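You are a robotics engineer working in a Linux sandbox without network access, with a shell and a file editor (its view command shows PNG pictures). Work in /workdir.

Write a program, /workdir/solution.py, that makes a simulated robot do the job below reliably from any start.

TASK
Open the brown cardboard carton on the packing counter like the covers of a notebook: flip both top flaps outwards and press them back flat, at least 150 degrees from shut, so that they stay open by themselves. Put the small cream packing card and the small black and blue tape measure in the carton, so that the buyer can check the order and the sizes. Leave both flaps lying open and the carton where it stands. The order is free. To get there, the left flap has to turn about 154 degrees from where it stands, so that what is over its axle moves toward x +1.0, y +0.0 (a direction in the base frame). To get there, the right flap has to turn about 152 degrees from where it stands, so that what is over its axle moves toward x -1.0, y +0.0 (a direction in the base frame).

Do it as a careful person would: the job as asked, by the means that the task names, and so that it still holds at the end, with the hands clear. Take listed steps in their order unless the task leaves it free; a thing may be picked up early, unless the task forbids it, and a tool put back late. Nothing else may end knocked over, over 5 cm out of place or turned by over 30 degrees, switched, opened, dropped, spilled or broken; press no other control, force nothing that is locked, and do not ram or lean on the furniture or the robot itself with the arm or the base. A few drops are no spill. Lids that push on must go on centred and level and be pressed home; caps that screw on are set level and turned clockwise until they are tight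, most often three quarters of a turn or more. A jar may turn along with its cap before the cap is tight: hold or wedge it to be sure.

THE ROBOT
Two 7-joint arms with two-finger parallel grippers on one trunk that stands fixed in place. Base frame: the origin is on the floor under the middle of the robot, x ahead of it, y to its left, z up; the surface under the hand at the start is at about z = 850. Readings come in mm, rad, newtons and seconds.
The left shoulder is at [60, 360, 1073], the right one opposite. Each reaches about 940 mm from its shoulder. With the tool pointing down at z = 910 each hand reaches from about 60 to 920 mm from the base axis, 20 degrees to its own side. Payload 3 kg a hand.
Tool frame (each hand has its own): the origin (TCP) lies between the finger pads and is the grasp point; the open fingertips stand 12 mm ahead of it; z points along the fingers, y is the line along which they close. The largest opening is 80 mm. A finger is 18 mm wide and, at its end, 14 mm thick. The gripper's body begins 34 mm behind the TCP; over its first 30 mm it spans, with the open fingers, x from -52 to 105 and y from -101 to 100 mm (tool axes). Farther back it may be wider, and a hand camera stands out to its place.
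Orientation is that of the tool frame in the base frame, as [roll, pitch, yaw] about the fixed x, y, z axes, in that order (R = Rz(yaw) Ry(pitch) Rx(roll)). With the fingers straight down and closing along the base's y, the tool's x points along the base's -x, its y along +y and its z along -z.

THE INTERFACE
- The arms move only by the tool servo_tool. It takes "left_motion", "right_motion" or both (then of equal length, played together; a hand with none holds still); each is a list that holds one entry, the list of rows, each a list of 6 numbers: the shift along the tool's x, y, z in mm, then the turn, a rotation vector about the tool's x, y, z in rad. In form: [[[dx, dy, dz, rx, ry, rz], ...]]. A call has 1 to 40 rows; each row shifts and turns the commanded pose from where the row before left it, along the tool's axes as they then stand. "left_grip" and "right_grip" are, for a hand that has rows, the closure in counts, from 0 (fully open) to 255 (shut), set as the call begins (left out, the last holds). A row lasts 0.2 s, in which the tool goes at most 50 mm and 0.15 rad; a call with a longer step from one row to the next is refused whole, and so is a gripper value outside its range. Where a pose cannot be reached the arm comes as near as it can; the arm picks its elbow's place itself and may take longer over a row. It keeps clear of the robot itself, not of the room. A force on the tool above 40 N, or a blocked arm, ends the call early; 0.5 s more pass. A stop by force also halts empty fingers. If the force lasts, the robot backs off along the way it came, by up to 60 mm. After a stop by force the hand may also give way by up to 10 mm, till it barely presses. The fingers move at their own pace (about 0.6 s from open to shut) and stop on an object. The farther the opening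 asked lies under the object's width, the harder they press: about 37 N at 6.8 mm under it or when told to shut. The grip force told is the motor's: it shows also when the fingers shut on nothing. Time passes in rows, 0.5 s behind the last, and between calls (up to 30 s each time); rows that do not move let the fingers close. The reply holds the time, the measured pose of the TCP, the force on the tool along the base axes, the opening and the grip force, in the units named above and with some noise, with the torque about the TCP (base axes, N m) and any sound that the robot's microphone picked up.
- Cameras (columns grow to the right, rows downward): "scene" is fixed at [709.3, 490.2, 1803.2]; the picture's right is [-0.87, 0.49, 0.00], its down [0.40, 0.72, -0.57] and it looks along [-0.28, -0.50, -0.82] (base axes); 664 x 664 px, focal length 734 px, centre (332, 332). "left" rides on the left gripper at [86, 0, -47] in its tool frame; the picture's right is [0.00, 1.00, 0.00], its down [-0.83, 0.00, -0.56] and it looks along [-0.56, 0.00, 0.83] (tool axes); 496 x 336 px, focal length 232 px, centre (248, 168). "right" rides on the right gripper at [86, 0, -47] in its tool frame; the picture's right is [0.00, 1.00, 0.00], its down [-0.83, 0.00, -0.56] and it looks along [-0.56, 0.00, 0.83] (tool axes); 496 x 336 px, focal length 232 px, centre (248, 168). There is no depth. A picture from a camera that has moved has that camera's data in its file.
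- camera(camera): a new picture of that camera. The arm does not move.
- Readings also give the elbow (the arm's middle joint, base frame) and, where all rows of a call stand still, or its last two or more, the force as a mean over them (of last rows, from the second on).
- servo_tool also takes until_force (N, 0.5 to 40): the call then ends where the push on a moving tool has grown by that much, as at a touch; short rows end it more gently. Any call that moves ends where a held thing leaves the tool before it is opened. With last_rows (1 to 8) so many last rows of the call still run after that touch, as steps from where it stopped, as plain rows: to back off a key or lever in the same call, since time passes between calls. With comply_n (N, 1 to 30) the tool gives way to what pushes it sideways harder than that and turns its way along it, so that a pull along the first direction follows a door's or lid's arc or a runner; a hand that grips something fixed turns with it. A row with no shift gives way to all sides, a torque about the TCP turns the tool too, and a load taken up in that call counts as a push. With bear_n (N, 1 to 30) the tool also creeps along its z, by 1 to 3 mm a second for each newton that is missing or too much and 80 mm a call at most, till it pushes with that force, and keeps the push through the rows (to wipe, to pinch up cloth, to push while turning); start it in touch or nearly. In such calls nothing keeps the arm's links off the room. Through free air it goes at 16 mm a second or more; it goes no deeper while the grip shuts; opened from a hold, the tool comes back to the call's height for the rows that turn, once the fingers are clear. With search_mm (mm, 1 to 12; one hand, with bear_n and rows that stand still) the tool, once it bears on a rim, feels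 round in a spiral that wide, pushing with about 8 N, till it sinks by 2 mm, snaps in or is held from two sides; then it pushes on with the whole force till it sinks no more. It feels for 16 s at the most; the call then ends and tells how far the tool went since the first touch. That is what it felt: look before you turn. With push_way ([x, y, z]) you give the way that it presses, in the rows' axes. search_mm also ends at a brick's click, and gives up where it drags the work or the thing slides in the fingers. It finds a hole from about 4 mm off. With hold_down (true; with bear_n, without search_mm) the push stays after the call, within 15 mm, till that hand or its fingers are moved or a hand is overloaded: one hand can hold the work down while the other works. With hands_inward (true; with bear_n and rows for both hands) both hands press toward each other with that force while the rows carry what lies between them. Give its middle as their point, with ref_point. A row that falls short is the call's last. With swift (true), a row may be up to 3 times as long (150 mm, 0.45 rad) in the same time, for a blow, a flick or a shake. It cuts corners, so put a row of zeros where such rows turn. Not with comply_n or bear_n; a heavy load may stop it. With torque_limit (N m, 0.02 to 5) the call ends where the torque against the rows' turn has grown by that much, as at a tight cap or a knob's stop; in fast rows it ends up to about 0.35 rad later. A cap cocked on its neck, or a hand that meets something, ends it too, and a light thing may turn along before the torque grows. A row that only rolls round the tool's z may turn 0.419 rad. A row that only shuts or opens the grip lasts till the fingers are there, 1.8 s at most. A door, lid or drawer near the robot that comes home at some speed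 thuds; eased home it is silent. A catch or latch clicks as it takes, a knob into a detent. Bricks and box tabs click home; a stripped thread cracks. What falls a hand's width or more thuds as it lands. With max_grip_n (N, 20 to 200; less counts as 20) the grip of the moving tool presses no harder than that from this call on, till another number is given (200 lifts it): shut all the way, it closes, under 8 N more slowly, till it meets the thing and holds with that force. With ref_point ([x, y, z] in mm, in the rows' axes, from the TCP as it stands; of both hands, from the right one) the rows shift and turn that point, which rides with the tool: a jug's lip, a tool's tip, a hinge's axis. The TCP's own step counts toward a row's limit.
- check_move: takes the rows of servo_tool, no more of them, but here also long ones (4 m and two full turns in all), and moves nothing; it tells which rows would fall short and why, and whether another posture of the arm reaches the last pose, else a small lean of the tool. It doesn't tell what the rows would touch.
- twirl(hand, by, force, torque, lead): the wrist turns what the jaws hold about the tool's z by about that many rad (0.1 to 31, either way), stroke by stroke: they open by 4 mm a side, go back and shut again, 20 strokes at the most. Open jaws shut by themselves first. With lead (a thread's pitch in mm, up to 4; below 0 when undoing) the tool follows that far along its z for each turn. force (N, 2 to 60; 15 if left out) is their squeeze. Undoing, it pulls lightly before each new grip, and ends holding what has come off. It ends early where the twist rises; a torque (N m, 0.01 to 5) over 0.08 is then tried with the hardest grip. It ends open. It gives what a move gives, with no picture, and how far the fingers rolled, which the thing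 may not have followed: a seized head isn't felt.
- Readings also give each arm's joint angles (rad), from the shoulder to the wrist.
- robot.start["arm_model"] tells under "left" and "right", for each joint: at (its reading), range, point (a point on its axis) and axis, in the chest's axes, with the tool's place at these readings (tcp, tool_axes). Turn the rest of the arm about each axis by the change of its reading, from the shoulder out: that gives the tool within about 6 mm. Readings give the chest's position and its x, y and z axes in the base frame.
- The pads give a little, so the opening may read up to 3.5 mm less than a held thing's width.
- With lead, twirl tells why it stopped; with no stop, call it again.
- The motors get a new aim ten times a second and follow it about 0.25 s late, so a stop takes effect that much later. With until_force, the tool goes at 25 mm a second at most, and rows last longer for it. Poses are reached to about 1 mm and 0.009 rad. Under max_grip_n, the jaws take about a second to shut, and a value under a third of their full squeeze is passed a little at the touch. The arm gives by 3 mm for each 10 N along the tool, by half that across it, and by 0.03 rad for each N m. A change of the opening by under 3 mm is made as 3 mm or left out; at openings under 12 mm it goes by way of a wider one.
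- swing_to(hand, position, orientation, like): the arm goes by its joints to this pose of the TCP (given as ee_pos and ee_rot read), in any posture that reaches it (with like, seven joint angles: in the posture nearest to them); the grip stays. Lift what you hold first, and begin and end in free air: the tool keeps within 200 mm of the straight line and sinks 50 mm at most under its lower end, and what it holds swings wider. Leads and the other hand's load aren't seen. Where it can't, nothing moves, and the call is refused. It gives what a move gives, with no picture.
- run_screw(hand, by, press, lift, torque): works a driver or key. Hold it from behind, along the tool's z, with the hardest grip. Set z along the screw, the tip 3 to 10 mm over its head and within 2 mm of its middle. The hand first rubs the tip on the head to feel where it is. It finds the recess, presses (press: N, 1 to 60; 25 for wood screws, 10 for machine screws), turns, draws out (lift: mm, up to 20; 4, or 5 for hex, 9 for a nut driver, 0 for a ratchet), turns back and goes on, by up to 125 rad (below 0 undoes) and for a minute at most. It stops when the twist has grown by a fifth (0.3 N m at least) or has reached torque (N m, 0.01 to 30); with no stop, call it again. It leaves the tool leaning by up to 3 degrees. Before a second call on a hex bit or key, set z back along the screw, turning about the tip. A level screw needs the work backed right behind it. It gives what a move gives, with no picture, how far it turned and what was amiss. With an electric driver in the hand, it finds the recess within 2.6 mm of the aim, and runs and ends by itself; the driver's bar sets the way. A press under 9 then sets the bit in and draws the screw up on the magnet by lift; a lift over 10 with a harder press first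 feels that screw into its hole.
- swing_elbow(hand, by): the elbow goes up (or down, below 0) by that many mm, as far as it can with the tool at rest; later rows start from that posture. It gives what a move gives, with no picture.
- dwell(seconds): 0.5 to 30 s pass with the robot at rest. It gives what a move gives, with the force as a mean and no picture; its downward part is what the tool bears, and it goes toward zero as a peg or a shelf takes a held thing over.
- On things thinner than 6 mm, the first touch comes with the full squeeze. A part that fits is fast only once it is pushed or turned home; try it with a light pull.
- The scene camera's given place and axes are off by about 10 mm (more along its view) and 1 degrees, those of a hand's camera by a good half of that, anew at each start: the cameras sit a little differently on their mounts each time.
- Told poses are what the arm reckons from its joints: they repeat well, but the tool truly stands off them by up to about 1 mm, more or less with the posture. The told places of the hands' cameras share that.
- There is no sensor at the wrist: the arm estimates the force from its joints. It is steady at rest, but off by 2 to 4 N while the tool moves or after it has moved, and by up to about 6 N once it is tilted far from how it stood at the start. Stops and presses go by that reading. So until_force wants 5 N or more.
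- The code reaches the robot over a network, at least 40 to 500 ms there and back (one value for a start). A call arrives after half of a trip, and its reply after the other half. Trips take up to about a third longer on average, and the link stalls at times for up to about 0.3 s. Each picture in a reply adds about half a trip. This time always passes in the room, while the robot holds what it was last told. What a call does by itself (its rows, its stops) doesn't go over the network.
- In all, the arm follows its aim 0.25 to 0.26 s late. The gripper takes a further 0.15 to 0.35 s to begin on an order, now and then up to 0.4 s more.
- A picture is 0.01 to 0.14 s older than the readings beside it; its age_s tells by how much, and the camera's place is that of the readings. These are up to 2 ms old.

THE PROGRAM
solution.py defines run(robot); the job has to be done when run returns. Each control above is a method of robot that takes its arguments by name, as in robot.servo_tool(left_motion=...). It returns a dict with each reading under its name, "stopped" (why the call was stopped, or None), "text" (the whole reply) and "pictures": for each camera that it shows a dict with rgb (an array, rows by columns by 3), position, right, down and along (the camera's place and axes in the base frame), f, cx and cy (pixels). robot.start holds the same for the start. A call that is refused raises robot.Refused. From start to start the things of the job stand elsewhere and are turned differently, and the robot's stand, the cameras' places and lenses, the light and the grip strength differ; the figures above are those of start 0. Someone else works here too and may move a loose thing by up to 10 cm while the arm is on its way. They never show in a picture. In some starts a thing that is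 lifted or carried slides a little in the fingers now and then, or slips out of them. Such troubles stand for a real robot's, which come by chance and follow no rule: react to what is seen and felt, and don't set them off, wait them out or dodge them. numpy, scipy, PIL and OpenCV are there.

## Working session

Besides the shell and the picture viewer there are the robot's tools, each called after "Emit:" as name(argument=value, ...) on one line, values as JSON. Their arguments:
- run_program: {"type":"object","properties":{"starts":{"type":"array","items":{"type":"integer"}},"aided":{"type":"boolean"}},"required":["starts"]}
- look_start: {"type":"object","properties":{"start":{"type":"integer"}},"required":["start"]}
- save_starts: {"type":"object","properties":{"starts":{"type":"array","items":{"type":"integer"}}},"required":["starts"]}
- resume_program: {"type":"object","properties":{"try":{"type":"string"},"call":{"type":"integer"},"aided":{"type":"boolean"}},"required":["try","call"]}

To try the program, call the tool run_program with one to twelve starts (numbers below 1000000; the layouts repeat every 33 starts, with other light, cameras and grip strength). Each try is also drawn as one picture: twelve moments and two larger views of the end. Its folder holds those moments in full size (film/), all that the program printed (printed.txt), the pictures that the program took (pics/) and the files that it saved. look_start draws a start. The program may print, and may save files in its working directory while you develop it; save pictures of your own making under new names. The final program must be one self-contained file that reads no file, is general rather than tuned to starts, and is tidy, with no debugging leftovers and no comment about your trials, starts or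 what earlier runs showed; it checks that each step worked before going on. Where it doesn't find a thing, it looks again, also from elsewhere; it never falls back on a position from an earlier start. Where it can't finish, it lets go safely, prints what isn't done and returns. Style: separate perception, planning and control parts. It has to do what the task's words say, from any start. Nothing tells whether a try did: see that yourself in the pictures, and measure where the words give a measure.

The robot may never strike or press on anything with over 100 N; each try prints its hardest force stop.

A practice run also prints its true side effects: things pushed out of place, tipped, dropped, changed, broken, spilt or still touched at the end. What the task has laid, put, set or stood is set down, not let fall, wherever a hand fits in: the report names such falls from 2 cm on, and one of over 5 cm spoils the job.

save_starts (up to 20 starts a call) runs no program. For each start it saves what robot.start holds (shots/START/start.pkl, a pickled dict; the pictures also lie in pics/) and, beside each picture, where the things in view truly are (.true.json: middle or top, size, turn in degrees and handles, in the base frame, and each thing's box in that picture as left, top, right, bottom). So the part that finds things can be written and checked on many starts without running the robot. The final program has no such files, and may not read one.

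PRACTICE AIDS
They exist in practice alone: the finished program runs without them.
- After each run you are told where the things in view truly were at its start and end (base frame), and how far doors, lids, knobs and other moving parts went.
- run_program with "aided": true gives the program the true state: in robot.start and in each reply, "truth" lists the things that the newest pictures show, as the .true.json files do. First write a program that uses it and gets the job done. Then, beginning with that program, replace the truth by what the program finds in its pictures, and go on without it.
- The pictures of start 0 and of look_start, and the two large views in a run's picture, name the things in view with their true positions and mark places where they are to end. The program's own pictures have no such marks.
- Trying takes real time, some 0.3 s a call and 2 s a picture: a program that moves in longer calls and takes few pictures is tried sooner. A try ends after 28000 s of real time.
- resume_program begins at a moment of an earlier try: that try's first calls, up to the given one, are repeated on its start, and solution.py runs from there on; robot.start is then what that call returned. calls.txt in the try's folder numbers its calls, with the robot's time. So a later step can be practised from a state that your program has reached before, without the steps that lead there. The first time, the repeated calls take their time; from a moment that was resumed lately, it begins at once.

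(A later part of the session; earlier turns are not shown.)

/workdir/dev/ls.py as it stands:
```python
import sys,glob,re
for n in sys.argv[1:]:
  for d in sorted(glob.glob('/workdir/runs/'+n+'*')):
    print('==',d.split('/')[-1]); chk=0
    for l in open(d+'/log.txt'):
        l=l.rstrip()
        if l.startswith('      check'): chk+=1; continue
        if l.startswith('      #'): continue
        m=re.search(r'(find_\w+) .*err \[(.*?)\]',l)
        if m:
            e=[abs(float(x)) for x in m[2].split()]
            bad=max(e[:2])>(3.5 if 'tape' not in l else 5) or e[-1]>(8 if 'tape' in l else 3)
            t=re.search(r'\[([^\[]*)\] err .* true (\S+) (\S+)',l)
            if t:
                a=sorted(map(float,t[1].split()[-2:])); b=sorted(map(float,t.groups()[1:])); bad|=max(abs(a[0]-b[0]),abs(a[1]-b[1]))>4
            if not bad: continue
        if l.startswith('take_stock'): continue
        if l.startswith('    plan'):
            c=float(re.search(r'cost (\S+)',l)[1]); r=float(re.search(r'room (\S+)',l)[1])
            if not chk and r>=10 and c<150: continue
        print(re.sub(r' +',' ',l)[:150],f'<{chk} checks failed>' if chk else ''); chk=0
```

Emit:
run_program(starts=[4,25,23,3,5,7,9,10,11,12], aided=true)

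```text
start 4: the program ran to its end; ended at 235 s after 129 calls; force stops 0; side effects: none; picture: runs/024_start4/film.png
truly, at the start (base frame, mm): left flap middle [596.0, 57.0, 952.0], turned to 10.8 degrees (shut 0.0, open 170.0); right flap middle [472.0, 63.0, 954.0], turned to 12.9 degrees (shut 0.0, open 170.0); packing card middle [410.0, -420.0, 850.0], turned -90.0 degrees; unsealed red-marked Brivenn t-shirt carton middle [534.0, 60.0, 895.0], turned 177.0 degrees; tape measure middle [344.0, 210.0, 883.0], turned 18.0 degrees; lid middle [800.0, 100.0, 1060.0], turned -90.0 degrees; iron plug middle [885.0, 440.0, 1050.0], turned -90.0 degrees; pen pot middle [810.0, 360.0, 899.0], turned -90.0 degrees; tumbler middle [800.0, 220.0, 896.0], turned -90.0 degrees; water bottle middle [800.0, 100.0, 956.0], turned -90.0 degrees; bagged t-shirt middle [532.0, 58.0, 917.0]; iron cord middle [824.0, 474.0, 901.0]; bagged t-shirt middle [533.0, 61.0, 892.0]; rubber stamp middle [580.0, -330.0, 889.0], turned -90.0 degrees; bagged t-shirt middle [534.0, 63.0, 867.0]
truly, at the end (base frame, mm): left flap middle [708.0, 50.0, 955.0], turned to 166.1 degrees (shut 0.0, open 170.0); right flap middle [359.0, 71.0, 955.0], turned to 165.5 degrees (shut 0.0, open 170.0); packing card middle [529.0, 29.0, 930.0], turned -65.0 degrees; unsealed red-marked Brivenn t-shirt carton middle [533.0, 60.0, 895.0], turned 177.0 degrees; tape measure middle [600.0, 138.0, 961.0], turned 87.0 degrees; rubber stamp middle [580.0, -330.0, 889.0], turned -90.0 degrees
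truly, parts that move: left flap turns from 0 (shut) to 170 (open) degrees: 10.8 at the start, 10.8 to 166.1 on the way, 166.1 at the end; right flap turns from 0 (shut) to 170 (open) degrees: 12.9 at the start, -0 to 165.5 on the way, 165.5 at the end; cash box key turns from 0 (shut) to 90 (open) degrees: 0 at the start, 0 to 0 on the way, 0 at the end; cash box lid turns from 0 (shut) to 105 (open) degrees: -0 at the start, -0 to -0 on the way, -0 at the end; iron heat dial turns from 0 (shut) to 270 (open) degrees: 0 at the start, 0 to 0 on the way, 0 at the end; top packing counter drawer slides from 0 (shut) to 488 (open) mm: 0 at the start, 0 to 0 on the way, 0 at the end
put the tape measure in: it has slipped out of the fingers
Done.

start 25: the program ran to its end; ended at 212 s after 138 calls; force stops 0; side effects: none; picture: runs/024_start25/film.png
truly, at the start (base frame, mm): left flap middle [723.0, 22.0, 952.0], turned to 10.8 degrees (shut 0.0, open 170.0); right flap middle [689.0, -98.0, 954.0], turned to 12.9 degrees (shut 0.0, open 170.0); packing card middle [610.0, -420.0, 850.0], turned -90.0 degrees; unsealed red-marked Brivenn t-shirt carton middle [706.0, -38.0, 895.0], turned -106.0 degrees; tape measure middle [812.0, 323.0, 883.0], turned 135.0 degrees; bagged t-shirt middle [707.0, -40.0, 917.0]; bagged t-shirt middle [705.0, -38.0, 892.0]; bagged t-shirt middle [703.0, -37.0, 867.0]; rubber stamp middle [780.0, -330.0, 889.0], turned -90.0 degrees
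truly, at the end (base frame, mm): left flap middle [755.0, 130.0, 955.0], turned to 165.5 degrees (shut 0.0, open 170.0); right flap middle [657.0, -206.0, 953.0], turned to 167.6 degrees (shut 0.0, open 170.0); packing card middle [751.0, -59.0, 930.0], turned -94.0 degrees; unsealed red-marked Brivenn t-shirt carton middle [706.0, -38.0, 895.0], turned -106.0 degrees; tape measure middle [643.0, 38.0, 961.0], turned 164.0 degrees
truly, parts that move: left flap turns from 0 (shut) to 170 (open) degrees: 10.8 at the start, 2.3 to 165.5 on the way, 165.5 at the end; right flap turns from 0 (shut) to 170 (open) degrees: 12.9 at the start, 12.9 to 167.6 on the way, 167.6 at the end; top packing counter drawer slides from 0 (shut) to 488 (open) mm: 0 at the start, 0 to 0 on the way, 0 at the end; cash box key turns from 0 (shut) to 90 (open) degrees: 0 at the start, 0 to 0 on the way, 0 at the end; iron heat dial turns from 0 (shut) to 270 (open) degrees: 0 at the start, 0 to 0 on the way, 0 at the end; cash box lid turns from 0 (shut) to 105 (open) degrees: -0 at the start, -0 to -0 on the way, -0 at the end
Done.

start 23: the program ran to its end; ended at 257 s after 153 calls; force stops 0; side effects: none; picture: runs/024_start23/film.png
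truly, at the start (base frame, mm): left flap middle [727.0, -15.0, 952.0], turned to 10.8 degrees (shut 0.0, open 170.0); right flap middle [669.0, 95.0, 954.0], turned to 12.9 degrees (shut 0.0, open 170.0); packing card middle [610.0, -420.0, 850.0], turned -90.0 degrees; unsealed red-marked Brivenn t-shirt carton middle [698.0, 40.0, 895.0], turned 118.0 degrees; tape measure middle [807.0, 304.0, 883.0], turned -58.0 degrees; bagged t-shirt middle [695.0, 41.0, 917.0]; bagged t-shirt middle [698.0, 41.0, 892.0]; bagged t-shirt middle [701.0, 41.0, 867.0]
truly, at the end (base frame, mm): left flap middle [781.0, -113.0, 952.0], turned to 169.1 degrees (shut 0.0, open 170.0); right flap middle [614.0, 194.0, 956.0], turned to 165.1 degrees (shut 0.0, open 170.0); packing card middle [743.0, 60.0, 933.0], turned -114.0 degrees; unsealed red-marked Brivenn t-shirt carton middle [697.0, 41.0, 895.0], turned 119.0 degrees; tape measure middle [633.0, -64.0, 961.0], turned -62.0 degrees
truly, parts that move: left flap turns from 0 (shut) to 170 (open) degrees: 10.8 at the start, 10.8 to 169.1 on the way, 169.1 at the end; right flap turns from 0 (shut) to 170 (open) degrees: 12.9 at the start, 1.1 to 165.1 on the way, 165.1 at the end; top packing counter drawer slides from 0 (shut) to 488 (open) mm: 0 at the start, 0 to 0 on the way, 0 at the end; cash box key turns from 0 (shut) to 90 (open) degrees: 0 at the start, 0 to 0 on the way, 0 at the end; cash box lid turns from 0 (shut) to 105 (open) degrees: -0 at the start, -0 to -0 on the way, -0 at the end
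put the card in: the card did not come to the edge
Done.

start 3: the program ran to its end; ended at 187 s after 114 calls; force stops 0; side effects: none; picture: runs/024_start3/film.png
truly, at the start (base frame, mm): left flap middle [667.0, 61.0, 952.0], turned to 10.8 degrees (shut 0.0, open 170.0); right flap middle [543.0, 56.0, 954.0], turned to 12.9 degrees (shut 0.0, open 170.0); packing card middle [460.0, -370.0, 850.0], turned -90.0 degrees; unsealed red-marked Brivenn t-shirt carton middle [605.0, 58.0, 895.0], turned -178.0 degrees; tape measure middle [424.0, 362.0, 883.0], turned 119.0 degrees; bagged t-shirt middle [603.0, 56.0, 917.0]; rubber stamp middle [630.0, -280.0, 889.0], turned -90.0 degrees; lid middle [850.0, 150.0, 1060.0], turned -90.0 degrees; bagged t-shirt middle [604.0, 59.0, 892.0]; bagged t-shirt middle [605.0, 61.0, 867.0]
truly, at the end (base frame, mm): left flap middle [775.0, 67.0, 955.0], turned to 166.3 degrees (shut 0.0, open 170.0); right flap middle [426.0, 49.0, 955.0], turned to 165.3 degrees (shut 0.0, open 170.0); packing card middle [643.0, 26.0, 930.0], turned -78.0 degrees; unsealed red-marked Brivenn t-shirt carton middle [601.0, 58.0, 895.0], turned -177.0 degrees; tape measure middle [542.0, 160.0, 962.0], turned -178.0 degrees; rubber stamp middle [630.0, -280.0, 889.0], turned -90.0 degrees
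truly, parts that move: left flap turns from 0 (shut) to 170 (open) degrees: 10.8 at the start, 10.8 to 167 on the way, 166.3 at the end; right flap turns from 0 (shut) to 170 (open) degrees: 12.9 at the start, -0 to 165.3 on the way, 165.3 at the end; cash box key turns from 0 (shut) to 90 (open) degrees: 0 at the start, 0 to 0 on the way, 0 at the end; cash box lid turns from 0 (shut) to 105 (open) degrees: -0 at the start, -0 to -0 on the way, -0 at the end; top packing counter drawer slides from 0 (shut) to 488 (open) mm: 0 at the start, 0 to 0 on the way, 0 at the end
Done.

start 5: the program ran to its end; ended at 156 s after 101 calls; force stops 0; side effects: none; picture: runs/024_start5/film.png
truly, at the start (base frame, mm): left flap middle [632.0, 68.0, 952.0], turned to 10.8 degrees (shut 0.0, open 170.0); right flap middle [532.0, -6.0, 954.0], turned to 12.9 degrees (shut 0.0, open 170.0); packing card middle [460.0, -370.0, 850.0], turned -90.0 degrees; unsealed red-marked Brivenn t-shirt carton middle [582.0, 31.0, 895.0], turned -144.0 degrees; tape measure middle [637.0, 382.0, 883.0], turned 116.0 degrees; rubber stamp middle [630.0, -280.0, 889.0], turned -90.0 degrees; lid middle [850.0, 150.0, 1060.0], turned -90.0 degrees; ink pad middle [810.0, -270.0, 858.0], turned -90.0 degrees; bagged t-shirt middle [582.0, 28.0, 917.0]; cash box key middle [706.0, -509.0, 886.0], turned to 0.0 degrees (shut 0.0, open 90.0); cash box lid middle [791.0, -510.0, 913.0], turned to -0.0 degrees (shut 0.0, open 105.0); iron plug middle [935.0, 490.0, 1050.0], turned -90.0 degrees; cash box middle [790.0, -510.0, 880.0], turned 90.0 degrees; water bottle middle [850.0, 150.0, 956.0], turned -90.0 degrees; tape dispenser middle [860.0, -70.0, 886.0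], turned -90.0 degrees
truly, at the end (base frame, mm): left flap middle [722.0, 136.0, 953.0], turned to 167.5 degrees (shut 0.0, open 170.0); right flap middle [441.0, -74.0, 954.0], turned to 167.3 degrees (shut 0.0, open 170.0); packing card middle [543.0, -318.0, 850.0], turned -89.0 degrees; unsealed red-marked Brivenn t-shirt carton middle [582.0, 31.0, 895.0], turned -143.0 degrees; tape measure middle [485.0, 61.0, 962.0], turned 127.0 degrees; rubber stamp middle [630.0, -280.0, 889.0], turned -90.0 degrees
truly, parts that move: left flap turns from 0 (shut) to 170 (open) degrees: 10.8 at the start, 3.1 to 167.5 on the way, 167.5 at the end; right flap turns from 0 (shut) to 170 (open) degrees: 12.9 at the start, 12.9 to 167.3 on the way, 167.3 at the end; cash box key turns from 0 (shut) to 90 (open) degrees: 0 at the start, 0 to 0 on the way, 0 at the end; cash box lid turns from 0 (shut) to 105 (open) degrees: -0 at the start, -0 to -0 on the way, -0 at the end; top packing counter drawer slides from 0 (shut) to 488 (open) mm: 0 at the start, 0 to 0 on the way, 0 at the end
put the card in: the card is not where it was
put the card in: there is no room for the hand, or no arm reaches
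put the card in: there is no room for the hand, or no arm reaches
put the card in: there is no room for the hand, or no arm reaches
put the card in: there is no room for the hand, or no arm reaches
put the card in: there is no room for the hand, or no arm reaches
put the card in: there is no room for the hand, or no arm reaches
put the card in: there is no room for the hand, or no arm reaches
Not done: put the card in

start 7: the program ran to its end; ended at 201 s after 114 calls; force stops 0; side effects: none; picture: runs/024_start7/film.png
truly, at the start (base frame, mm): left flap middle [648.0, 66.0, 952.0], turned to 10.8 degrees (shut 0.0, open 170.0); right flap middle [531.0, 108.0, 954.0], turned to 12.9 degrees (shut 0.0, open 170.0); packing card middle [460.0, -370.0, 850.0], turned -90.0 degrees; unsealed red-marked Brivenn t-shirt carton middle [590.0, 87.0, 895.0], turned 161.0 degrees; tape measure middle [541.0, 390.0, 883.0], turned -151.0 degrees; bagged t-shirt middle [588.0, 86.0, 917.0]; rubber stamp middle [630.0, -280.0, 889.0], turned -90.0 degrees; bagged t-shirt middle [589.0, 88.0, 892.0]
truly, at the end (base frame, mm): left flap middle [754.0, 27.0, 952.0], turned to 168.5 degrees (shut 0.0, open 170.0); right flap middle [426.0, 148.0, 956.0], turned to 164.9 degrees (shut 0.0, open 170.0); packing card middle [579.0, 51.0, 930.0], turned -26.0 degrees; unsealed red-marked Brivenn t-shirt carton middle [590.0, 88.0, 895.0], turned 160.0 degrees; tape measure middle [676.0, 148.0, 961.0], turned -110.0 degrees; rubber stamp middle [630.0, -280.0, 889.0], turned -90.0 degrees
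truly, parts that move: left flap turns from 0 (shut) to 170 (open) degrees: 10.8 at the start, 10.8 to 168.5 on the way, 168.5 at the end; right flap turns from 0 (shut) to 170 (open) degrees: 12.9 at the start, -0 to 164.9 on the way, 164.9 at the end; cash box key turns from 0 (shut) to 90 (open) degrees: 0 at the start, 0 to 0 on the way, 0 at the end; cash box lid turns from 0 (shut) to 105 (open) degrees: -0 at the start, -0 to -0 on the way, -0 at the end; iron heat dial turns from 0 (shut) to 270 (open) degrees: 0 at the start, 0 to 0 on the way, 0 at the end; top packing counter drawer slides from 0 (shut) to 488 (open) mm: 0 at the start, 0 to 0 on the way, 0 at the end
Done.

start 9: the program ran to its end; ended at 372 s after 323 calls; force stops 0; side effects: packing slip is still touched; picture: runs/024_start9/film.png
truly, at the start (base frame, mm): left flap middle [570.0, 160.0, 952.0], turned to 10.8 degrees (shut 0.0, open 170.0); right flap middle [452.0, 120.0, 954.0], turned to 12.9 degrees (shut 0.0, open 170.0); packing card middle [410.0, -270.0, 850.0], turned -90.0 degrees; unsealed red-marked Brivenn t-shirt carton middle [511.0, 140.0, 895.0], turned -161.0 degrees; tape measure middle [523.0, 477.0, 883.0], turned 178.0 degrees; lid middle [800.0, 250.0, 1060.0], turned -90.0 degrees; bagged t-shirt middle [510.0, 137.0, 917.0]; bagged t-shirt middle [510.0, 140.0, 892.0]; bagged t-shirt middle [510.0, 143.0, 867.0]; water bottle middle [800.0, 250.0, 956.0], turned -90.0 degrees; tumbler middle [800.0, 370.0, 896.0], turned -90.0 degrees; rubber stamp middle [580.0, -180.0, 889.0], turned -90.0 degrees
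truly, at the end (base frame, mm): left flap middle [675.0, 197.0, 954.0], turned to 166.6 degrees (shut 0.0, open 170.0); right flap middle [345.0, 83.0, 954.0], turned to 166.8 degrees (shut 0.0, open 170.0); packing card middle [546.0, -41.0, 1229.0], turned -172.0 degrees; unsealed red-marked Brivenn t-shirt carton middle [510.0, 140.0, 895.0], turned -161.0 degrees; tape measure middle [418.0, 222.0, 961.0], turned -162.0 degrees; bagged t-shirt middle [506.0, 137.0, 917.0]; bagged t-shirt middle [509.0, 141.0, 892.0]; lid middle [800.0, 250.0, 1060.0], turned -90.0 degrees; rubber stamp middle [580.0, -180.0, 889.0], turned -90.0 degrees; bagged t-shirt middle [509.0, 144.0, 867.0]
truly, parts that move: left flap turns from 0 (shut) to 170 (open) degrees: 10.8 at the start, 2.5 to 166.6 on the way, 166.6 at the end; right flap turns from 0 (shut) to 170 (open) degrees: 12.9 at the start, 12.9 to 166.8 on the way, 166.8 at the end; cash box key turns from 0 (shut) to 90 (open) degrees: 0 at the start, 0 to 0 on the way, 0 at the end; cash box lid turns from 0 (shut) to 105 (open) degrees: -0 at the start, -0 to -0 on the way, -0 at the end; iron heat dial turns from 0 (shut) to 270 (open) degrees: 0 at the start, 0 to 0 on the way, 0 at the end; top packing counter drawer slides from 0 (shut) to 488 (open) mm: 0 at the start, 0 to 0 on the way, 0 at the end
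put the card in: the card is not in sight
put the card in: the card is not in sight
put the card in: there is no room for the hand, or no arm reaches
stand back: a swing was refused: it found no way there; nothing moved
stand back: a swing was refused: it found no way there; nothing moved
stand back: a swing was refused: it found no way there; nothing moved
put the card in: there is no room for the hand, or no arm reaches
stand back: a swing was refused: it found no way there; nothing moved
stand back: a swing was refused: it found no way there; nothing moved
stand back: a swing was refused: it found no way there; nothing moved
put the card in: there is no room for the hand, or no arm reaches
stand back: a swing was refused: it found no way there; nothing moved
stand back: a swing was refused: it found no way there; nothing moved
stand back: a swing was refused: it found no way there; nothing moved
put the card in: there is no room for the hand, or no arm reaches
stand back: a swing was refused: it found no way there; nothing moved
stand back: a swing was refused: it found no way there; nothing moved
stand back: a swing was refused: it found no way there; nothing moved
put the card in: there is no room for the hand, or no arm reaches
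stand back: a swing was refused: it found no way there; nothing moved
stand back: a swing was refused: it found no way there; nothing moved
stand back: a swing was refused: it found no way there; nothing moved
Not done: put the card in

start 10: the program ran to its end; ended at 187 s after 114 calls; force stops 0; side effects: none; picture: runs/024_start10/film.png
truly, at the start (base frame, mm): left flap middle [734.0, -36.0, 952.0], turned to 10.8 degrees (shut 0.0, open 170.0); right flap middle [610.0, -32.0, 954.0], turned to 12.9 degrees (shut 0.0, open 170.0); packing card middle [510.0, -420.0, 850.0], turned -90.0 degrees; unsealed red-marked Brivenn t-shirt carton middle [672.0, -34.0, 895.0], turned 178.0 degrees; tape measure middle [471.0, 300.0, 883.0], turned -10.0 degrees; bagged t-shirt middle [670.0, -36.0, 917.0]; bagged t-shirt middle [671.0, -33.0, 892.0]; rubber stamp middle [680.0, -330.0, 889.0], turned -90.0 degrees; lid middle [900.0, 100.0, 1060.0], turned -90.0 degrees; bagged t-shirt middle [672.0, -31.0, 867.0]
truly, at the end (base frame, mm): left flap middle [846.0, -42.0, 952.0], turned to 169.0 degrees (shut 0.0, open 170.0); right flap middle [496.0, -26.0, 955.0], turned to 165.8 degrees (shut 0.0, open 170.0); packing card middle [700.0, -69.0, 930.0], turned -85.0 degrees; unsealed red-marked Brivenn t-shirt carton middle [670.0, -34.0, 895.0], turned 177.0 degrees; tape measure middle [735.0, 67.0, 961.0], turned -2.0 degrees; rubber stamp middle [680.0, -330.0, 889.0], turned -90.0 degrees
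truly, parts that move: left flap turns from 0 (shut) to 170 (open) degrees: 10.8 at the start, 10.8 to 169 on the way, 169 at the end; right flap turns from 0 (shut) to 170 (open) degrees: 12.9 at the start, -0 to 165.8 on the way, 165.8 at the end; cash box key turns from 0 (shut) to 90 (open) degrees: 0 at the start, 0 to 0 on the way, 0 at the end; cash box lid turns from 0 (shut) to 105 (open) degrees: -0 at the start, -0 to -0 on the way, -0 at the end; top packing counter drawer slides from 0 (shut) to 488 (open) mm: 0 at the start, 0 to 0 on the way, 0 at the end
Done.

start 11: the program ran to its end; ended at 385 s after 303 calls; force stops 0; side effects: packing slip is still touched; picture: runs/024_start11/film.png
truly, at the start (base frame, mm): left flap middle [600.0, -29.0, 952.0], turned to 10.8 degrees (shut 0.0, open 170.0); right flap middle [536.0, 77.0, 954.0], turned to 12.9 degrees (shut 0.0, open 170.0); packing card middle [460.0, -370.0, 850.0], turned -90.0 degrees; unsealed red-marked Brivenn t-shirt carton middle [568.0, 24.0, 895.0], turned 121.0 degrees; tape measure middle [558.0, 361.0, 883.0], turned -73.0 degrees; lid middle [850.0, 150.0, 1060.0], turned -90.0 degrees; bagged t-shirt middle [565.0, 25.0, 917.0]; bagged t-shirt middle [568.0, 25.0, 892.0]; rubber stamp middle [630.0, -280.0, 889.0], turned -90.0 degrees; bagged t-shirt middle [571.0, 26.0, 867.0]; water bottle middle [850.0, 150.0, 956.0], turned -90.0 degrees; tumbler middle [850.0, 270.0, 896.0], turned -90.0 degrees
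truly, at the end (base frame, mm): left flap middle [658.0, -124.0, 953.0], turned to 167.6 degrees (shut 0.0, open 170.0); right flap middle [477.0, 175.0, 955.0], turned to 166.2 degrees (shut 0.0, open 170.0); packing card middle [478.0, -271.0, 1258.0], turned 51.0 degrees; unsealed red-marked Brivenn t-shirt carton middle [567.0, 25.0, 895.0], turned 121.0 degrees; tape measure middle [688.0, 29.0, 961.0], turned -58.0 degrees; rubber stamp middle [630.0, -280.0, 889.0], turned -90.0 degrees
truly, parts that move: left flap turns from 0 (shut) to 170 (open) degrees: 10.8 at the start, 10.8 to 167.6 on the way, 167.6 at the end; right flap turns from 0 (shut) to 170 (open) degrees: 12.9 at the start, 0.1 to 166.2 on the way, 166.2 at the end; cash box key turns from 0 (shut) to 90 (open) degrees: 0 at the start, 0 to 0 on the way, 0 at the end; cash box lid turns from 0 (shut) to 105 (open) degrees: -0 at the start, -0 to -0 on the way, -0 at the end; top packing counter drawer slides from 0 (shut) to 488 (open) mm: 0 at the start, 0 to 0 on the way, 0 at the end
put the card in: the right hand fell short
stand back: the right hand fell short
put the card in: the card is not in sight
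put the card in: the card is not in sight
put the card in: the card is not in sight
put the card in: the card is not in sight
put the card in: the card is not in sight
put the card in: the card is not in sight
put the card in: the card is not in sight
Not done: put the card in

start 12: the program ran to its end; ended at 239 s after 150 calls; force stops 0; side effects: packing slip was dropped, not set down; packing card was let fall 6 cm into its place; picture: runs/024_start12/film.png
truly, at the start (base frame, mm): left flap middle [684.0, -97.0, 952.0], turned to 10.8 degrees (shut 0.0, open 170.0); right flap middle [642.0, 20.0, 954.0], turned to 12.9 degrees (shut 0.0, open 170.0); packing card middle [560.0, -470.0, 850.0], turned -90.0 degrees; unsealed red-marked Brivenn t-shirt carton middle [663.0, -39.0, 895.0], turned 110.0 degrees; tape measure middle [706.0, 213.0, 883.0], turned 3.0 degrees; bagged t-shirt middle [660.0, -38.0, 917.0]
truly, at the end (base frame, mm): left flap middle [724.0, -202.0, 954.0], turned to 166.4 degrees (shut 0.0, open 170.0); right flap middle [603.0, 125.0, 956.0], turned to 165.0 degrees (shut 0.0, open 170.0); packing card middle [740.0, 20.0, 930.0], turned -114.0 degrees; unsealed red-marked Brivenn t-shirt carton middle [663.0, -38.0, 895.0], turned 110.0 degrees; tape measure middle [604.0, -126.0, 961.0], turned 20.0 degrees
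truly, parts that move: left flap turns from 0 (shut) to 170 (open) degrees: 10.8 at the start, 10.8 to 166.4 on the way, 166.4 at the end; right flap turns from 0 (shut) to 170 (open) degrees: 12.9 at the start, 0.8 to 165 on the way, 165 at the end; top packing counter drawer slides from 0 (shut) to 488 (open) mm: 0 at the start, 0 to 0 on the way, 0 at the end; cash box key turns from 0 (shut) to 90 (open) degrees: 0 at the start, 0 to 0 on the way, 0 at the end; cash box lid turns from 0 (shut) to 105 (open) degrees: -0 at the start, -0 to -0 on the way, -0 at the end; iron heat dial turns from 0 (shut) to 270 (open) degrees: 0 at the start, 0 to 0 on the way, 0 at the end
Done.
```

```bash
cd /workdir; python3 dev/ls.py 024_start9 | head -40; grep -n -A60 put_card runs/024_start9/log.txt | head -75 | cut -c1-260
```

```text
== 024_start9
open_flap -1 
put_tape 
 plan left [523.6 477.3 971. ] z [-0.0, 0.0, -1.0] cost 161 room 30 open 54 2.0s 
 plan left [522.3 474.9 971. ] z [-0.0, 0.0, -1.0] cost 162 room 29 open 54 1.0s 
open_flap 1 
put_card 
 [23] find_card 1 None 0.1s 
 plan right [ 494.4 109.2 1058.4] z [0.61, 0.43, -0.66] cost 0 room 7 open 80 2.1s 
 card before [520.0, 124.0, 964.0] 60 [929.0, 999.0] 
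 card after [515.0, 109.0, 964.0] 33 [925.0, 1003.0] 
 [26] find_card 2 None 0.1s 
 [27] find_card 9 None 0.6s 
 [28] find_card 9 None 0.6s 
 [29] find_card 9 None 0.4s 
put_card 
 SETBACK the card is not in sight 
 [32] find_card 2 None 0.2s 
 [33] find_card 9 None 0.4s 
 [34] find_card 9 None 0.4s 
 [35] find_card 9 None 0.4s 
put_card 
 SETBACK the card is not in sight 
 [38] find_card 2 None 0.1s 
 [39] find_card 9 None 0.5s 
 [40] find_card 9 None 0.4s 
 [41] find_card 9 [827.8 -23.2 850.5] 3 err [ 280.8 17.8 -378.5 84.9] 0.3s 
put_card 
 SETBACK there is no room for the hand, or no arm reaches 
 [44] find_card 2 None 0.1s <6 checks failed>
put_card 
 SETBACK there is no room for the hand, or no arm reaches 
 [47] find_card 2 None 0.1s <6 checks failed>
put_card 
 SETBACK there is no room for the hand, or no arm reaches 
 [50] find_card 2 None 0.1s <6 checks failed>
put_card 
 SETBACK there is no room for the hand, or no arm reaches 
 [53] find_card 2 None 0.1s <6 checks failed>
put_card 
60:put_card
61-    plan right [ 263.3 -160.4  939.4] z [0.63, -0.64, -0.44] cost 76 room 13 open 80 3.1s
62-    plan right [ 432.3 -270.4  969.4] z [-0.5, 0.0, -0.87] cost 0 room 10 open 80 0.4s
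63-      #68 127.3 r 14 [ 433.6 -271.3  969.9] F [-0.9, 0.9, -0.7] w 79.9 q [ 0.  -0.   0.1  2.4  0.1  1.3  0.1] ez 1391.9 
64-    [16] find_card 1 [ 410.2 -270.2  850.5] 0  err [ 0.2 -0.2  0.5  0.1] 0.0s
65-    plan right [ 432.4 -270.2  969.4] z [-0.5, -0.0, -0.87] cost 0 room 10 open 80 0.4s
66-      #71 128.7 r 1 [ 433.2 -270.4  969.9] F [0.0, 1.2, -0.9] w 79.9 q [ 0.  -0.   0.1  2.4  0.1  1.3  0.1] ez 1391.9 
67-      #72 130.1 r 4 [ 432.5 -270.3  884.1] F [-1.9, -0.2, 0.0] w 79.9 q [0.1 0.1 0.1 2.4 0.1 1.1 0.1] ez 1376.2 
68-      #73 131.4 r 3 [ 432.1 -269.6  869.3] F [-2.5, -0.4, 1.2] w 79.9 q [0.1 0.2 0.1 2.4 0.1 1.1 0.1] ez 1371.9 
69-    [17] find_card 1 [ 410.3 -270.   850.5] 0  err [ 0.3 -0.   0.5  0. ] 0.0s
70-      #75 133.5 r 6 [ 432.3 -269.5  865.5] F [-2.7, 0.8, 6.7] w 79.9 q [0.1 0.2 0.1 2.4 0.1 1.1 0.1] ez 1370.9 
71-      #76 137.2 r 15 [ 325.1 -217.1  865.4] F [3.5, -0.9, 6.8] w 79.9 q [ 0.2 -0.   0.2  2.7  0.2  1.   0.2] ez 1391.9 
72-      #77 138.8 r 5 [ 324.9 -216.2  968.3] F [-0.3, -0.3, -2.0] w 79.9 q [ 0.2 -0.3  0.2  2.6  0.2  1.3  0.2] ez 1398.9 
73-    [18] find_card 1 [ 317.4 -224.7  850.5] 2  err [-0.6  0.3  0.5 -0.4] 0.0s
74-    plan right [ 339.6 -224.   969.4] z [-0.5, -0.01, -0.87] cost 0 room 10 open 80 0.3s
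75-      #80 140.2 r 1 [ 339.6 -224.3  968.9] F [-2.3, 0.4, -1.4] w 79.9 q [ 0.1 -0.3  0.2  2.6  0.2  1.3  0.2] ez 1398.9 
76-    [19] find_card 1 [ 317.7 -224.3  850.5] 2  err [-0.3  0.7  0.5 -0.3] 0.0s
77-    plan right [ 339.9 -223.6  969.4] z [-0.5, -0.01, -0.87] cost 0 room 10 open 80 0.3s
78-      #83 141.5 r 1 [ 339.7 -224.4  970. ] F [-2.0, 0.2, -0.8] w 79.9 q [ 0.1 -0.3  0.2  2.6  0.2  1.3  0.2] ez 1399.1 
79-      #84 142.9 r 4 [ 340.4 -223.1  884.1] F [-0.3, -0.9, 0.6] w 79.9 q [ 0.1 -0.1  0.2  2.7  0.2  1.1  0.2] ez 1392.9 
80-      #85 144.3 r 3 [ 339.9 -223.5  869.8] F [-0.6, 0.2, 0.0] w 79.9 q [ 0.1 -0.   0.2  2.7  0.2  1.   0.2] ez 1391.1 
81-    [20] find_card 1 [ 317.9 -224.5  850.5] 2  err [-0.1  0.5  0.5 -0.3] 0.0s
82-      #87 146.4 r 6 [ 340.2 -223.6  865.7] F [-2.6, -0.4, 7.5] w 79.9 q [ 0.1 -0.   0.2  2.7  0.2  1.   0.2] ez 1390.0 
83-      #88 147.7 r 3 [ 326.  -216.   865.5] F [2.3, -1.0, 4.8] w 79.9 q [ 0.2 -0.   0.2  2.7  0.2  1.   0.2] ez 1391.9 
84-      #89 149.3 r 5 [ 323.6 -217.   967.6] F [-1.1, 0.1, -1.0] w 79.9 q [ 0.2 -0.3  0.2  2.6  0.3  1.3  0.2] ez 1399.1 
85-    [21] find_card 1 [ 305.6 -217.7  850.5] 1  err [-0.4  0.3  0.5  0.1] 0.0s
86-    plan right [ 265.4 -162.4  939.4] z [0.64, -0.63, -0.44] cost 65 room 12 open 80 0.4s
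87-      #92 154.3 r 19 [ 264.7 -162.4  939.4] F [0.1, 3.1, 0.7] w 79.9 q [ 0.4 -0.3  1.   2.8 -0.7  1.2  0.6] ez 1387.8 
88-    [22] find_card 1 [ 305.5 -217.6  850.5] 1  err [-0.5  0.4  0.5 -0.1] 0.0s
89-      #94 159.6 r 14 [ 300.  -191.7  869.5] F [-2.5, 3.6, 0.2] w 79.9 q [ 0.2  0.1  1.   2.8 -1.2  1.3  0.9] ez 1383.1 
90-      #95 161.3 r 5 [ 300.7 -191.9  890.5] F [-0.3, 4.4, 0.1] w 79.9 q [ 0.2 -0.1  1.   2.8 -1.1  1.2  0.8] ez 1390.9 
91-      #96 163.1 r 3 [ 300.7 -191.9  890.5] F [-0.6, 4.5, 0.3] w 0.2 q [ 0.2 -0.1  1.   2.8 -1.1  1.2  0.8] ez 1391.1 
92-      #97 164.2 r 2 [ 305.8 -191.4  906.5] F [-0.8, 3.6, -1.2] w 0.2 q [ 0.1 -0.2  1.   2.9 -1.   1.2  0.7] ez 1391.8 
93-    [23] find_card 1 None 0.1s
94-      #99 166.7 r 7 [ 370.2 -191.1 1026.4] F [-0.9, 3.6, -0.6] w 0.2 q [ 0.2 -0.5  0.7  2.8 -0.9  1.1  0.2] ez 1376.9 
95-    plan right [ 494.4  109.2 1058.4] z [0.61, 0.43, -0.66] cost 0 room 7 open 80 2.1s
96-      #101 171.9 r 19 [ 493.5  109.8 1058.5] F [-2.3, 2.8, 1.2] w 0.2 q [ 0.2  0.1  0.6  2.2 -1.5  0.1 -0.9] ez 1376.1 
97-      #102 173.6 r 5 [493.8 109.7 999.2] F [-2.1, 3.7, 0.5] w 0.2 q [ 0.2  0.3  0.5  2.1 -1.9  0.2 -0.6] ez 1358.0 
98-      #103 177.5 r 16 [495.  109.2 985.2] F [-1.2, 2.4, 2.4] w 0.2 q [ 0.2  0.3  0.5  2.1 -1.9  0.2 -0.5] ez 1353.8 stopped in row 16 (right hand): the force on the tool changed by as much as was asked; the commanded pose now 
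99-      #104 178.8 r 3 [494.9 109.3 986.3] F [-1.8, 2.6, 1.0] w 0.2 q [ 0.2  0.3  0.5  2.1 -1.9  0.2 -0.5] ez 1353.8 
100-    card before [520.0, 124.0, 964.0] 60 [929.0, 999.0]
101-      #105 180.8 r 3 [495.  109.3 986.3] F [-1.7, 2.9, 0.9] w 79.6 q [ 0.2  0.3  0.5  2.1 -1.9  0.2 -0.5] ez 1354.1 
102-    card after [515.0, 109.0, 964.0] 33 [925.0, 1003.0]
103-      #106 183.4 r 8 [496.5  79.9 977.6] F [-0.6, 4.1, -0.5] w 79.6 q [ 0.2  0.3  0.5  2.1 -2.   0.2 -0.4] ez 1358.0 
104-      #107 184.6 r 3 [ 496.1   80.2 1086.8] F [-0.6, 3.7, -0.1] w 79.6 q [ 0.2  0.   0.5  2.3 -1.2  0.1 -1.2] ez 1386.9 
105-      #109 189.8 r 22 [ 424.4 -156.  1295.4] F [0.6, 1.6, -3.6] w 79.6 q [ 0.1 -0.4  0.2  1.9  0.2  1.7 -0.6] ez 1395.1 
106-      #110 191.7 r 3 [ 424.3 -155.9 1294.9] F [1.8, 0.7, -1.8] w 11.0 q [ 0.1 -0.4  0.2  1.9  0.2  1.7 -0.6] ez 1395.1 
107-take_stock
108-    [24] find_carton 2 [508.9 140.4  19.2 165.1 166.7] err [-1.1  0.4  0.2] true 166.6 166.8 0.1s
109-    [25] find_tape 2 [416.9 221.  962.5] 13 True err [-1.1 -1.   1.5 -5.4] 0.6s
110-    [26] find_card 2 None 0.1s
111-      #113 195.5 r 9 [ 502.1   76.1 1231.1] F [-0.3, 0.8, -0.9] w 10.6 q [ 0.6  0.8  0.4  0.4 -0.1  2.3  0.7] ez 1240.0 
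112-    [27] find_card 9 None 0.6s
113-      #127 211.0 r 8 [ 531.3   51.6 1207.5] F [-1.9, -0.2, -1.1] w 10.3 q [0.4 0.5 0.3 1.  0.3 1.9 0.7] ez 1304.9 
114-    [28] find_card 9 None 0.6s
115-      #141 224.8 r 10 [ 544.     0.3 1235.9] F [-1.6, 0.2, -0.2] w 10.3 q [0.5 0.8 0.1 0.5 0.2 2.3 0.3] ez 1243.9 
116-    [29] find_card 9 None 0.4s
117:put_card
118-  SETBACK the card is not in sight
119-      #155 239.1 r 3 [ 424.7 -155.2 1294.1] F [-1.9, 1.3, 0.3] w 10.3 q [ 0.6 -0.4 -0.1  1.9  0.   1.7 -0.4] ez 1397.0 
120-take_stock
121-    [30] find_carton 2 [509.3 140.3  19.2 165.5 166.8] err [-0.7  0.3  0.2] true 166.6 166.8 0.1s
122-    [31] find_tape 2 [416.4 221.6 962.5] 13 True err [-1.6 -0.4  1.5 -5.1] 0.9s
123-    [32] find_card 2 None 0.2s
124-      #158 243.5 r 9 [ 502.6   74.2 1232.6] F [-2.1, 0.8, -1.0] w 10.3 q [0.7 0.8 0.  0.5 0.2 2.3 0.6] ez 1247.0 
125-    [33] find_card 9 None 0.4s
126-      #172 259.3 r 8 [ 532.1   50.5 1207.8] F [-1.7, -0.3, -0.2] w 10.8 q [ 0.7  0.5 -0.2  1.   0.5  2.   0.6] ez 1304.9 
127-    [34] find_card 9 None 0.4s
128-      #186 274.7 r 10 [ 544.2   -2.  1236.6] F [-0.9, 2.9, 1.1] w 10.3 q [ 0.7  0.8 -0.4  0.5  0.5  2.4  0.2] ez 1251.0 
129-    [35] find_card 9 None 0.4s
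130:put_card
131-  SETBACK the card is not in sight
132-      #200 290.7 r 3 [ 423.9 -155.3 1296.2] F [-0.1, 2.7, 0.5] w 10.4 q [-0.  -0.4  0.4  1.9  0.2  1.7 -0.6] ez 1392.9 
133-take_stock
134-    [36] find_carton 2 [509.  140.1  19.2 165.4 166.7] err [-1.   0.1  0.2] true 166.6 166.8 0.1s
```

View /workdir/runs/024_start9/film.png

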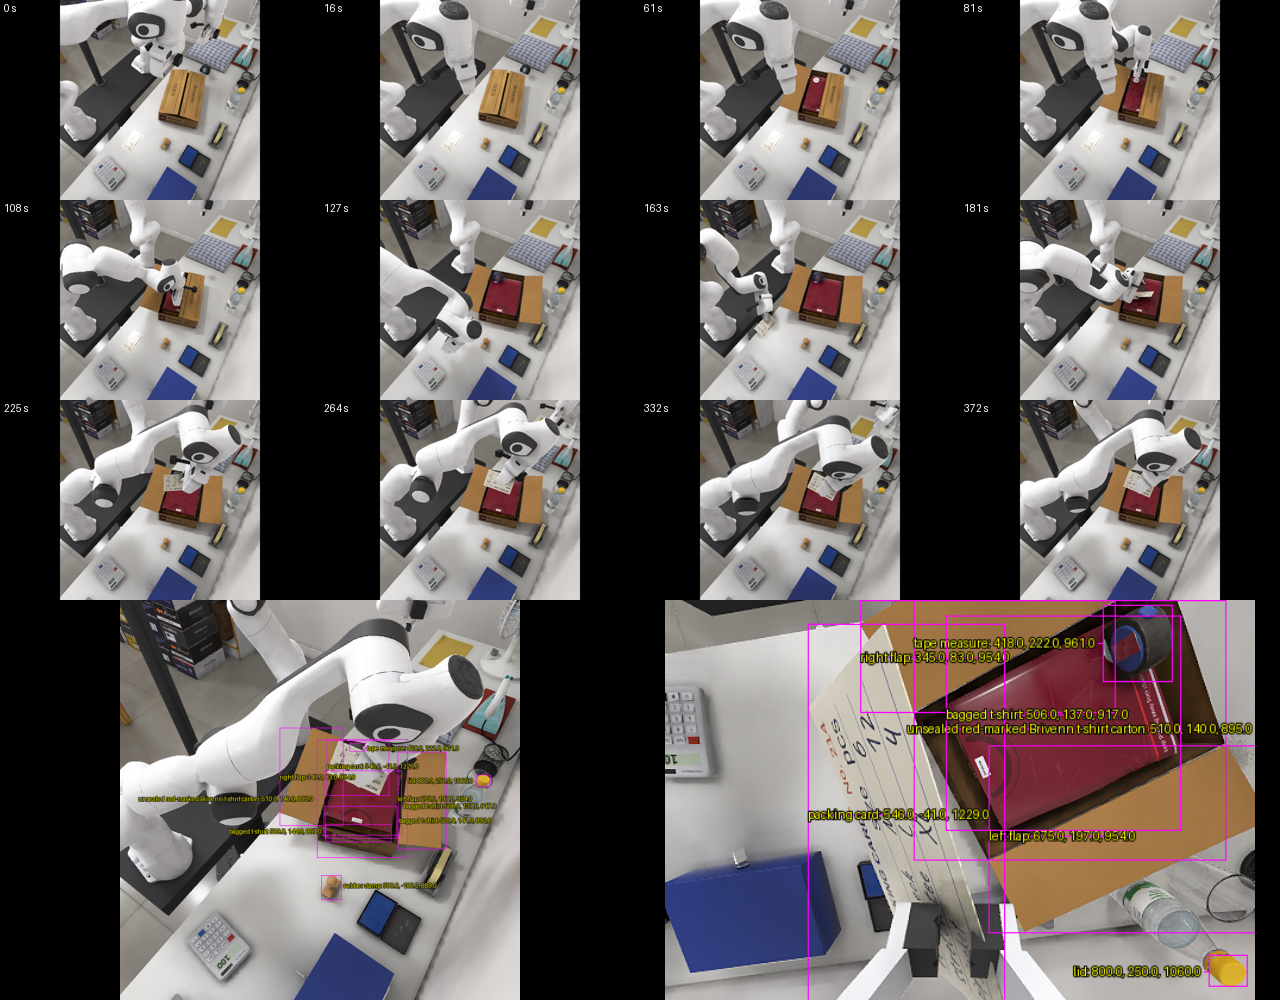

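```bash
cd /workdir; for s in 11 12; do echo == $s; grep -n -A70 put_card runs/024_start$s/log.txt | head -72 | grep -v find_card | tail -32 | cut -c1-230; done; ls runs/024_start9/pics | sed -n 30,50p
```

```text
== 11
91-      #96 147.2 r 4 [ 380.4 -438.6  884.1] F [0.6, -0.5, 1.1] w 79.6 q [ 0.1 -0.  -0.3  2.6 -0.1  1.1 -0.1] ez 1389.0 
92-      #97 148.4 r 3 [ 380.3 -438.6  869.4] F [1.1, -0.6, 1.5] w 79.6 q [ 0.1  0.  -0.3  2.6 -0.1  1.  -0.1] ez 1386.0 
94-      #99 150.5 r 6 [ 380.3 -438.8  865.8] F [-0.5, -0.7, 5.2] w 79.6 q [ 0.1  0.  -0.3  2.6 -0.1  1.  -0.1] ez 1385.0 
95-      #100 151.5 r 2 [ 375.8 -441.   865.6] F [0.5, -0.3, 5.2] w 79.6 q [ 0.1  0.  -0.3  2.6 -0.1  1.  -0.1] ez 1386.1 
96-      #101 153.1 r 5 [ 374.1 -441.8  968.9] F [0.5, 0.0, 0.5] w 79.6 q [ 0.1 -0.2 -0.3  2.5 -0.2  1.3 -0.1] ez 1399.1 
98-    plan right [ 315.  -496.6  939.4] z [0.63, 0.64, -0.44] cost 27 room 11 open 80 0.4s
99-      #104 157.8 r 18 [ 314.9 -496.6  939.4] F [-0.2, 0.4, 2.0] w 79.6 q [-0.2 -0.5 -1.   3.   0.8  1.  -0.5] ez 1374.0 
101-      #106 163.1 r 14 [ 348.5 -466.6  868.4] F [-1.1, -0.1, 1.4] w 79.6 q [ 0.3  0.  -1.1  2.9  1.4  1.2 -0.9] ez 1388.0 
102-      #107 164.7 r 5 [ 349.2 -466.   891.2] F [-0.1, 0.8, 0.6] w 79.6 q [ 0.3 -0.2 -1.2  2.9  1.2  1.  -0.8] ez 1388.0 
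103-      #108 166.5 r 3 [ 349.2 -466.   891.1] F [-0.1, 0.8, 0.7] w 0.4 q [ 0.3 -0.2 -1.2  2.9  1.2  1.  -0.8] ez 1389.0 
104-      #109 167.5 r 2 [ 355.1 -466.7  905.8] F [0.0, -0.1, 2.3] w 0.4 q [ 0.2 -0.3 -1.1  2.9  1.2  0.9 -0.7] ez 1386.0 
106-      #111 169.6 r 5 [ 449.  -465.7  966.6] F [0.3, 0.5, 0.9] w 0.4 q [ 0.3 -0.3 -0.9  2.8  1.3  0.9 -0.5] ez 1389.0 
107-    plan right [ 528.3  -17.  1058.4] z [0.65, 0.38, -0.66] cost 8 room 24 open 80 2.9s
108-      #113 175.8 r 23 [ 527.9  -17.4 1058.5] F [0.1, 0.8, 1.5] w 0.4 q [-0.7 -0.1  1.5  2.5  0.7 -0.2  2. ] ez 1388.9 
109-      #114 177.6 r 5 [ 528.1  -16.5 1012.4] F [1.1, -0.1, 2.9] w 0.4 q [-2.1 -0.1  2.9  2.5  0.5 -0.3  2.1] ez 1378.8 
110-  SETBACK the right hand fell short
111-      check row 2: joint 3, 7 at its end (1 is at the shoulder); short by 76.0 mm and 0.559 rad; anoth
112-      check row 2: joint 3, 7 at its end (1 is at the shoulder); short by 74.0 mm and 0.768 rad; anoth
113-      #117 179.3 r 5 [ 527.6  -16.1 1053.7] F [-0.4, 0.5, 1.6] w 0.4 q [-1.6 -0.1  2.5  2.3  1.5 -0.2  1.2] ez 1383.0 
114-      #119 185.8 r 26 [ 483.9 -270.2 1294.4] F [0.2, 0.8, 0.2] w 0.4 q [-1.8  0.6  2.3  1.8 -0.3  1.8 -0.4] ez 1366.0 
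115-take_stock
116-    [27] find_carton 2 [567.4  25.6 -58.8 168.8 166.9] err [0.4 0.6 0.2] true 167.6 166.2 0.1s
117-    [28] find_tape 2 [705.9  31.4 945. ] 203 False err [ 17.9   2.4 -16.   80.6] 1.0s
119-      #122 191.1 r 9 [ 529.4   35.8 1216.5] F [0.4, -0.8, 1.5] w 0.4 q [-2.3 -0.8  2.6  0.4  0.6  2.4  0.6] ez 1234.0 
121-      #136 208.6 r 8 [ 535.1  -48.7 1209.3] F [-0.2, 0.4, 1.0] w 0.4 q [-1.9 -0.5  2.1  1.3  0.7  2.   0.2] ez 1339.0 
123-      #150 222.7 r 10 [ 584.   -80.1 1227.5] F [-0.8, 0.0, -0.3] w 0.4 q [ 0.1  0.9  1.1  0.5 -0.5  2.4  0.5] ez 1243.1 
125:put_card
126-  SETBACK the card is not in sight
127-take_stock
128-    [33] find_carton 2 [567.2  25.9 -58.8 168.9 166.6] err [0.2 0.9 0.2] true 167.6 166.2 0.1s
129-    [34] find_tape 2 [693.   21.7 962.5] 123 True err [ 5.  -7.3  1.5  0.7] 0.8s
131-      #166 241.1 r 9 [ 530.4   35.3 1216.3] F [0.4, -0.2, 0.0] w 0.4 q [ 0.4  0.8  0.7  0.5 -0.3  2.3  0.8] ez 1237.9 
== 12
89-    plan right [ 489.2 -470.7  969.4] z [-0.5, -0.0, -0.87] cost 0 room 38 open 80 0.5s
90-      #95 159.2 r 1 [ 489.2 -470.7  969.7] F [-0.8, 0.1, 0.7] w 79.9 q [ 0.1  0.1 -0.3  2.1 -0.1  1.4 -0.2] ez 1376.0 
91-      #96 160.7 r 4 [ 489.8 -470.8  884. ] F [-1.5, 1.3, 3.1] w 79.9 q [ 0.   0.3 -0.3  2.2 -0.   1.2 -0.2] ez 1355.0 
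92-      #97 162.0 r 3 [ 488.9 -470.6  869.3] F [-1.2, 1.0, 3.2] w 79.9 q [ 0.   0.3 -0.2  2.2 -0.   1.2 -0.2] ez 1350.0 
94-      #99 164.3 r 6 [ 488.7 -470.6  865.1] F [-0.8, 1.1, 3.6] w 79.9 q [ 0.   0.3 -0.2  2.2 -0.   1.1 -0.2] ez 1348.9 
95-      #100 165.4 r 2 [ 475.2 -469.5  865.2] F [1.6, 0.8, 4.4] w 79.9 q [ 0.   0.3 -0.3  2.3 -0.   1.1 -0.2] ez 1353.9 
96-      #101 167.1 r 5 [ 473.7 -469.9  968. ] F [-1.4, 0.4, 1.1] w 79.9 q [ 0.   0.1 -0.3  2.2 -0.1  1.4 -0.2] ez 1380.8 
98-    plan right [ 480.8 -470.5  969.4] z [-0.5, -0.0, -0.87] cost 0 room 38 open 80 0.5s
99-      #104 168.8 r 1 [ 480.6 -470.5  969.6] F [-1.4, 1.1, 2.0] w 79.9 q [ 0.   0.1 -0.3  2.2 -0.1  1.4 -0.2] ez 1379.0 
101-    plan right [ 480.9 -470.6  969.4] z [-0.5, -0.0, -0.87] cost 0 room 38 open 80 0.5s
102-      #107 170.3 r 1 [ 481.8 -470.6  969.5] F [-1.7, 1.2, 1.9] w 79.9 q [ 0.   0.1 -0.3  2.2 -0.1  1.4 -0.2] ez 1379.0 
103-      #108 171.9 r 4 [ 480.7 -470.7  884.6] F [-0.6, -0.3, 3.2] w 79.9 q [ 0.   0.3 -0.2  2.2 -0.1  1.2 -0.2] ez 1358.1 
104-      #109 173.4 r 4 [ 480.9 -470.7  868.8] F [-1.8, 1.2, 4.0] w 79.9 q [ 0.   0.3 -0.2  2.2 -0.   1.1 -0.2] ez 1352.9 
106-      #111 175.7 r 6 [ 481.3 -469.6  865.9] F [-2.0, 0.9, 3.7] w 79.9 q [ 0.   0.3 -0.2  2.2 -0.   1.1 -0.2] ez 1352.0 
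107-      #112 176.6 r 1 [ 473.8 -470.3  865.2] F [-1.4, 0.7, 2.4] w 79.9 q [ 0.   0.3 -0.2  2.3 -0.1  1.1 -0.2] ez 1355.0 
108-      #113 178.3 r 5 [ 474.5 -469.   969.1] F [-0.5, 0.0, 0.7] w 79.9 q [ 0.   0.1 -0.2  2.2 -0.1  1.4 -0.2] ez 1381.0 
110-    plan right [ 479.4 -470.7  969.4] z [-0.5, -0.0, -0.87] cost 0 room 38 open 80 0.5s
111-      #116 179.9 r 1 [ 479.1 -471.   969.4] F [-1.2, 0.3, 1.2] w 79.9 q [ 0.   0.1 -0.2  2.2 -0.1  1.4 -0.2] ez 1378.9 
113-    plan right [ 479.4 -470.6  969.4] z [-0.5, -0.0, -0.87] cost 0 room 38 open 80 0.3s
114-      #119 181.4 r 1 [ 479.1 -471.   969.4] F [-1.1, 0.4, 1.1] w 79.9 q [ 0.   0.1 -0.2  2.2 -0.1  1.4 -0.2] ez 1379.1 
115-      #120 183.0 r 4 [ 479.8 -469.9  884.7] F [0.1, 0.4, 2.6] w 79.9 q [ 0.   0.3 -0.2  2.2 -0.1  1.2 -0.2] ez 1358.9 
116-      #121 184.5 r 4 [ 479.4 -470.3  869.2] F [-0.7, 1.0, 3.7] w 79.9 q [ 0.   0.3 -0.2  2.2 -0.1  1.1 -0.2] ez 1354.1 
118-      #123 186.8 r 6 [ 479.8 -470.4  865.2] F [-1.3, 0.9, 4.5] w 79.9 q [ 0.   0.3 -0.2  2.2 -0.   1.1 -0.2] ez 1352.0 
119-      #124 187.7 r 1 [ 474.6 -470.5  865. ] F [1.2, 0.8, 4.8] w 79.9 q [ 0.   0.3 -0.2  2.3 -0.1  1.1 -0.2] ez 1354.0 
120-      #125 189.4 r 5 [ 473.4 -469.2  969.1] F [-1.0, 0.9, -0.9] w 79.9 q [ 0.   0.1 -0.2  2.2 -0.1  1.4 -0.2] ez 1381.1 
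122-    plan right [ 414.6 -526.8  939.4] z [0.71, 0.5, -0.5] cost 27 room 22 open 80 0.6s
123-      #128 194.3 r 18 [ 414.4 -526.9  939.4] F [-4.1, 1.0, -1.2] w 79.9 q [-0.2 -0.2 -0.6  2.8  1.4  0.9 -0.6] ez 1396.0 
125-      #130 199.8 r 14 [ 449.  -496.4  869.2] F [-4.6, -1.5, -3.1] w 79.9 q [-0.1  0.1 -0.5  2.7  1.7  1.  -0.8] ez 1378.0 
126-      #131 201.5 r 5 [ 448.2 -496.9  890.7] F [-3.4, -0.6, -3.2] w 79.9 q [-0.1  0.  -0.5  2.7  1.6  1.  -0.8] ez 1385.9 
127-      #132 203.4 r 3 [ 448.2 -497.   890.7] F [-3.2, -0.8, -3.1] w 0.3 q [-0.1  0.  -0.5  2.7  1.6  1.  -0.8] ez 1386.2 
128-      #133 204.6 r 2 [ 454.9 -496.3  906.5] F [-3.5, 0.5, -3.5] w 0.3 q [-0.1 -0.  -0.5  2.7  1.6  1.  -0.7] ez 1390.0 
130-      #135 207.5 r 5 [ 547.  -496.9  966. ] F [-4.4, -0.4, -2.9] w 0.3 q [-0.   0.  -0.4  2.5  1.6  0.9 -0.5] ez 1389.0 
036_left.png
037_right.json
037_right.png
041_left.json
041_left.png
046_left.json
046_left.png
061_left.json
061_left.png
062_right.json
062_right.png
066_right.json
066_right.png
080_left.json
080_left.png
081_right.json
081_right.png
086_right.json
086_right.png
091_right.json
091_right.png
```

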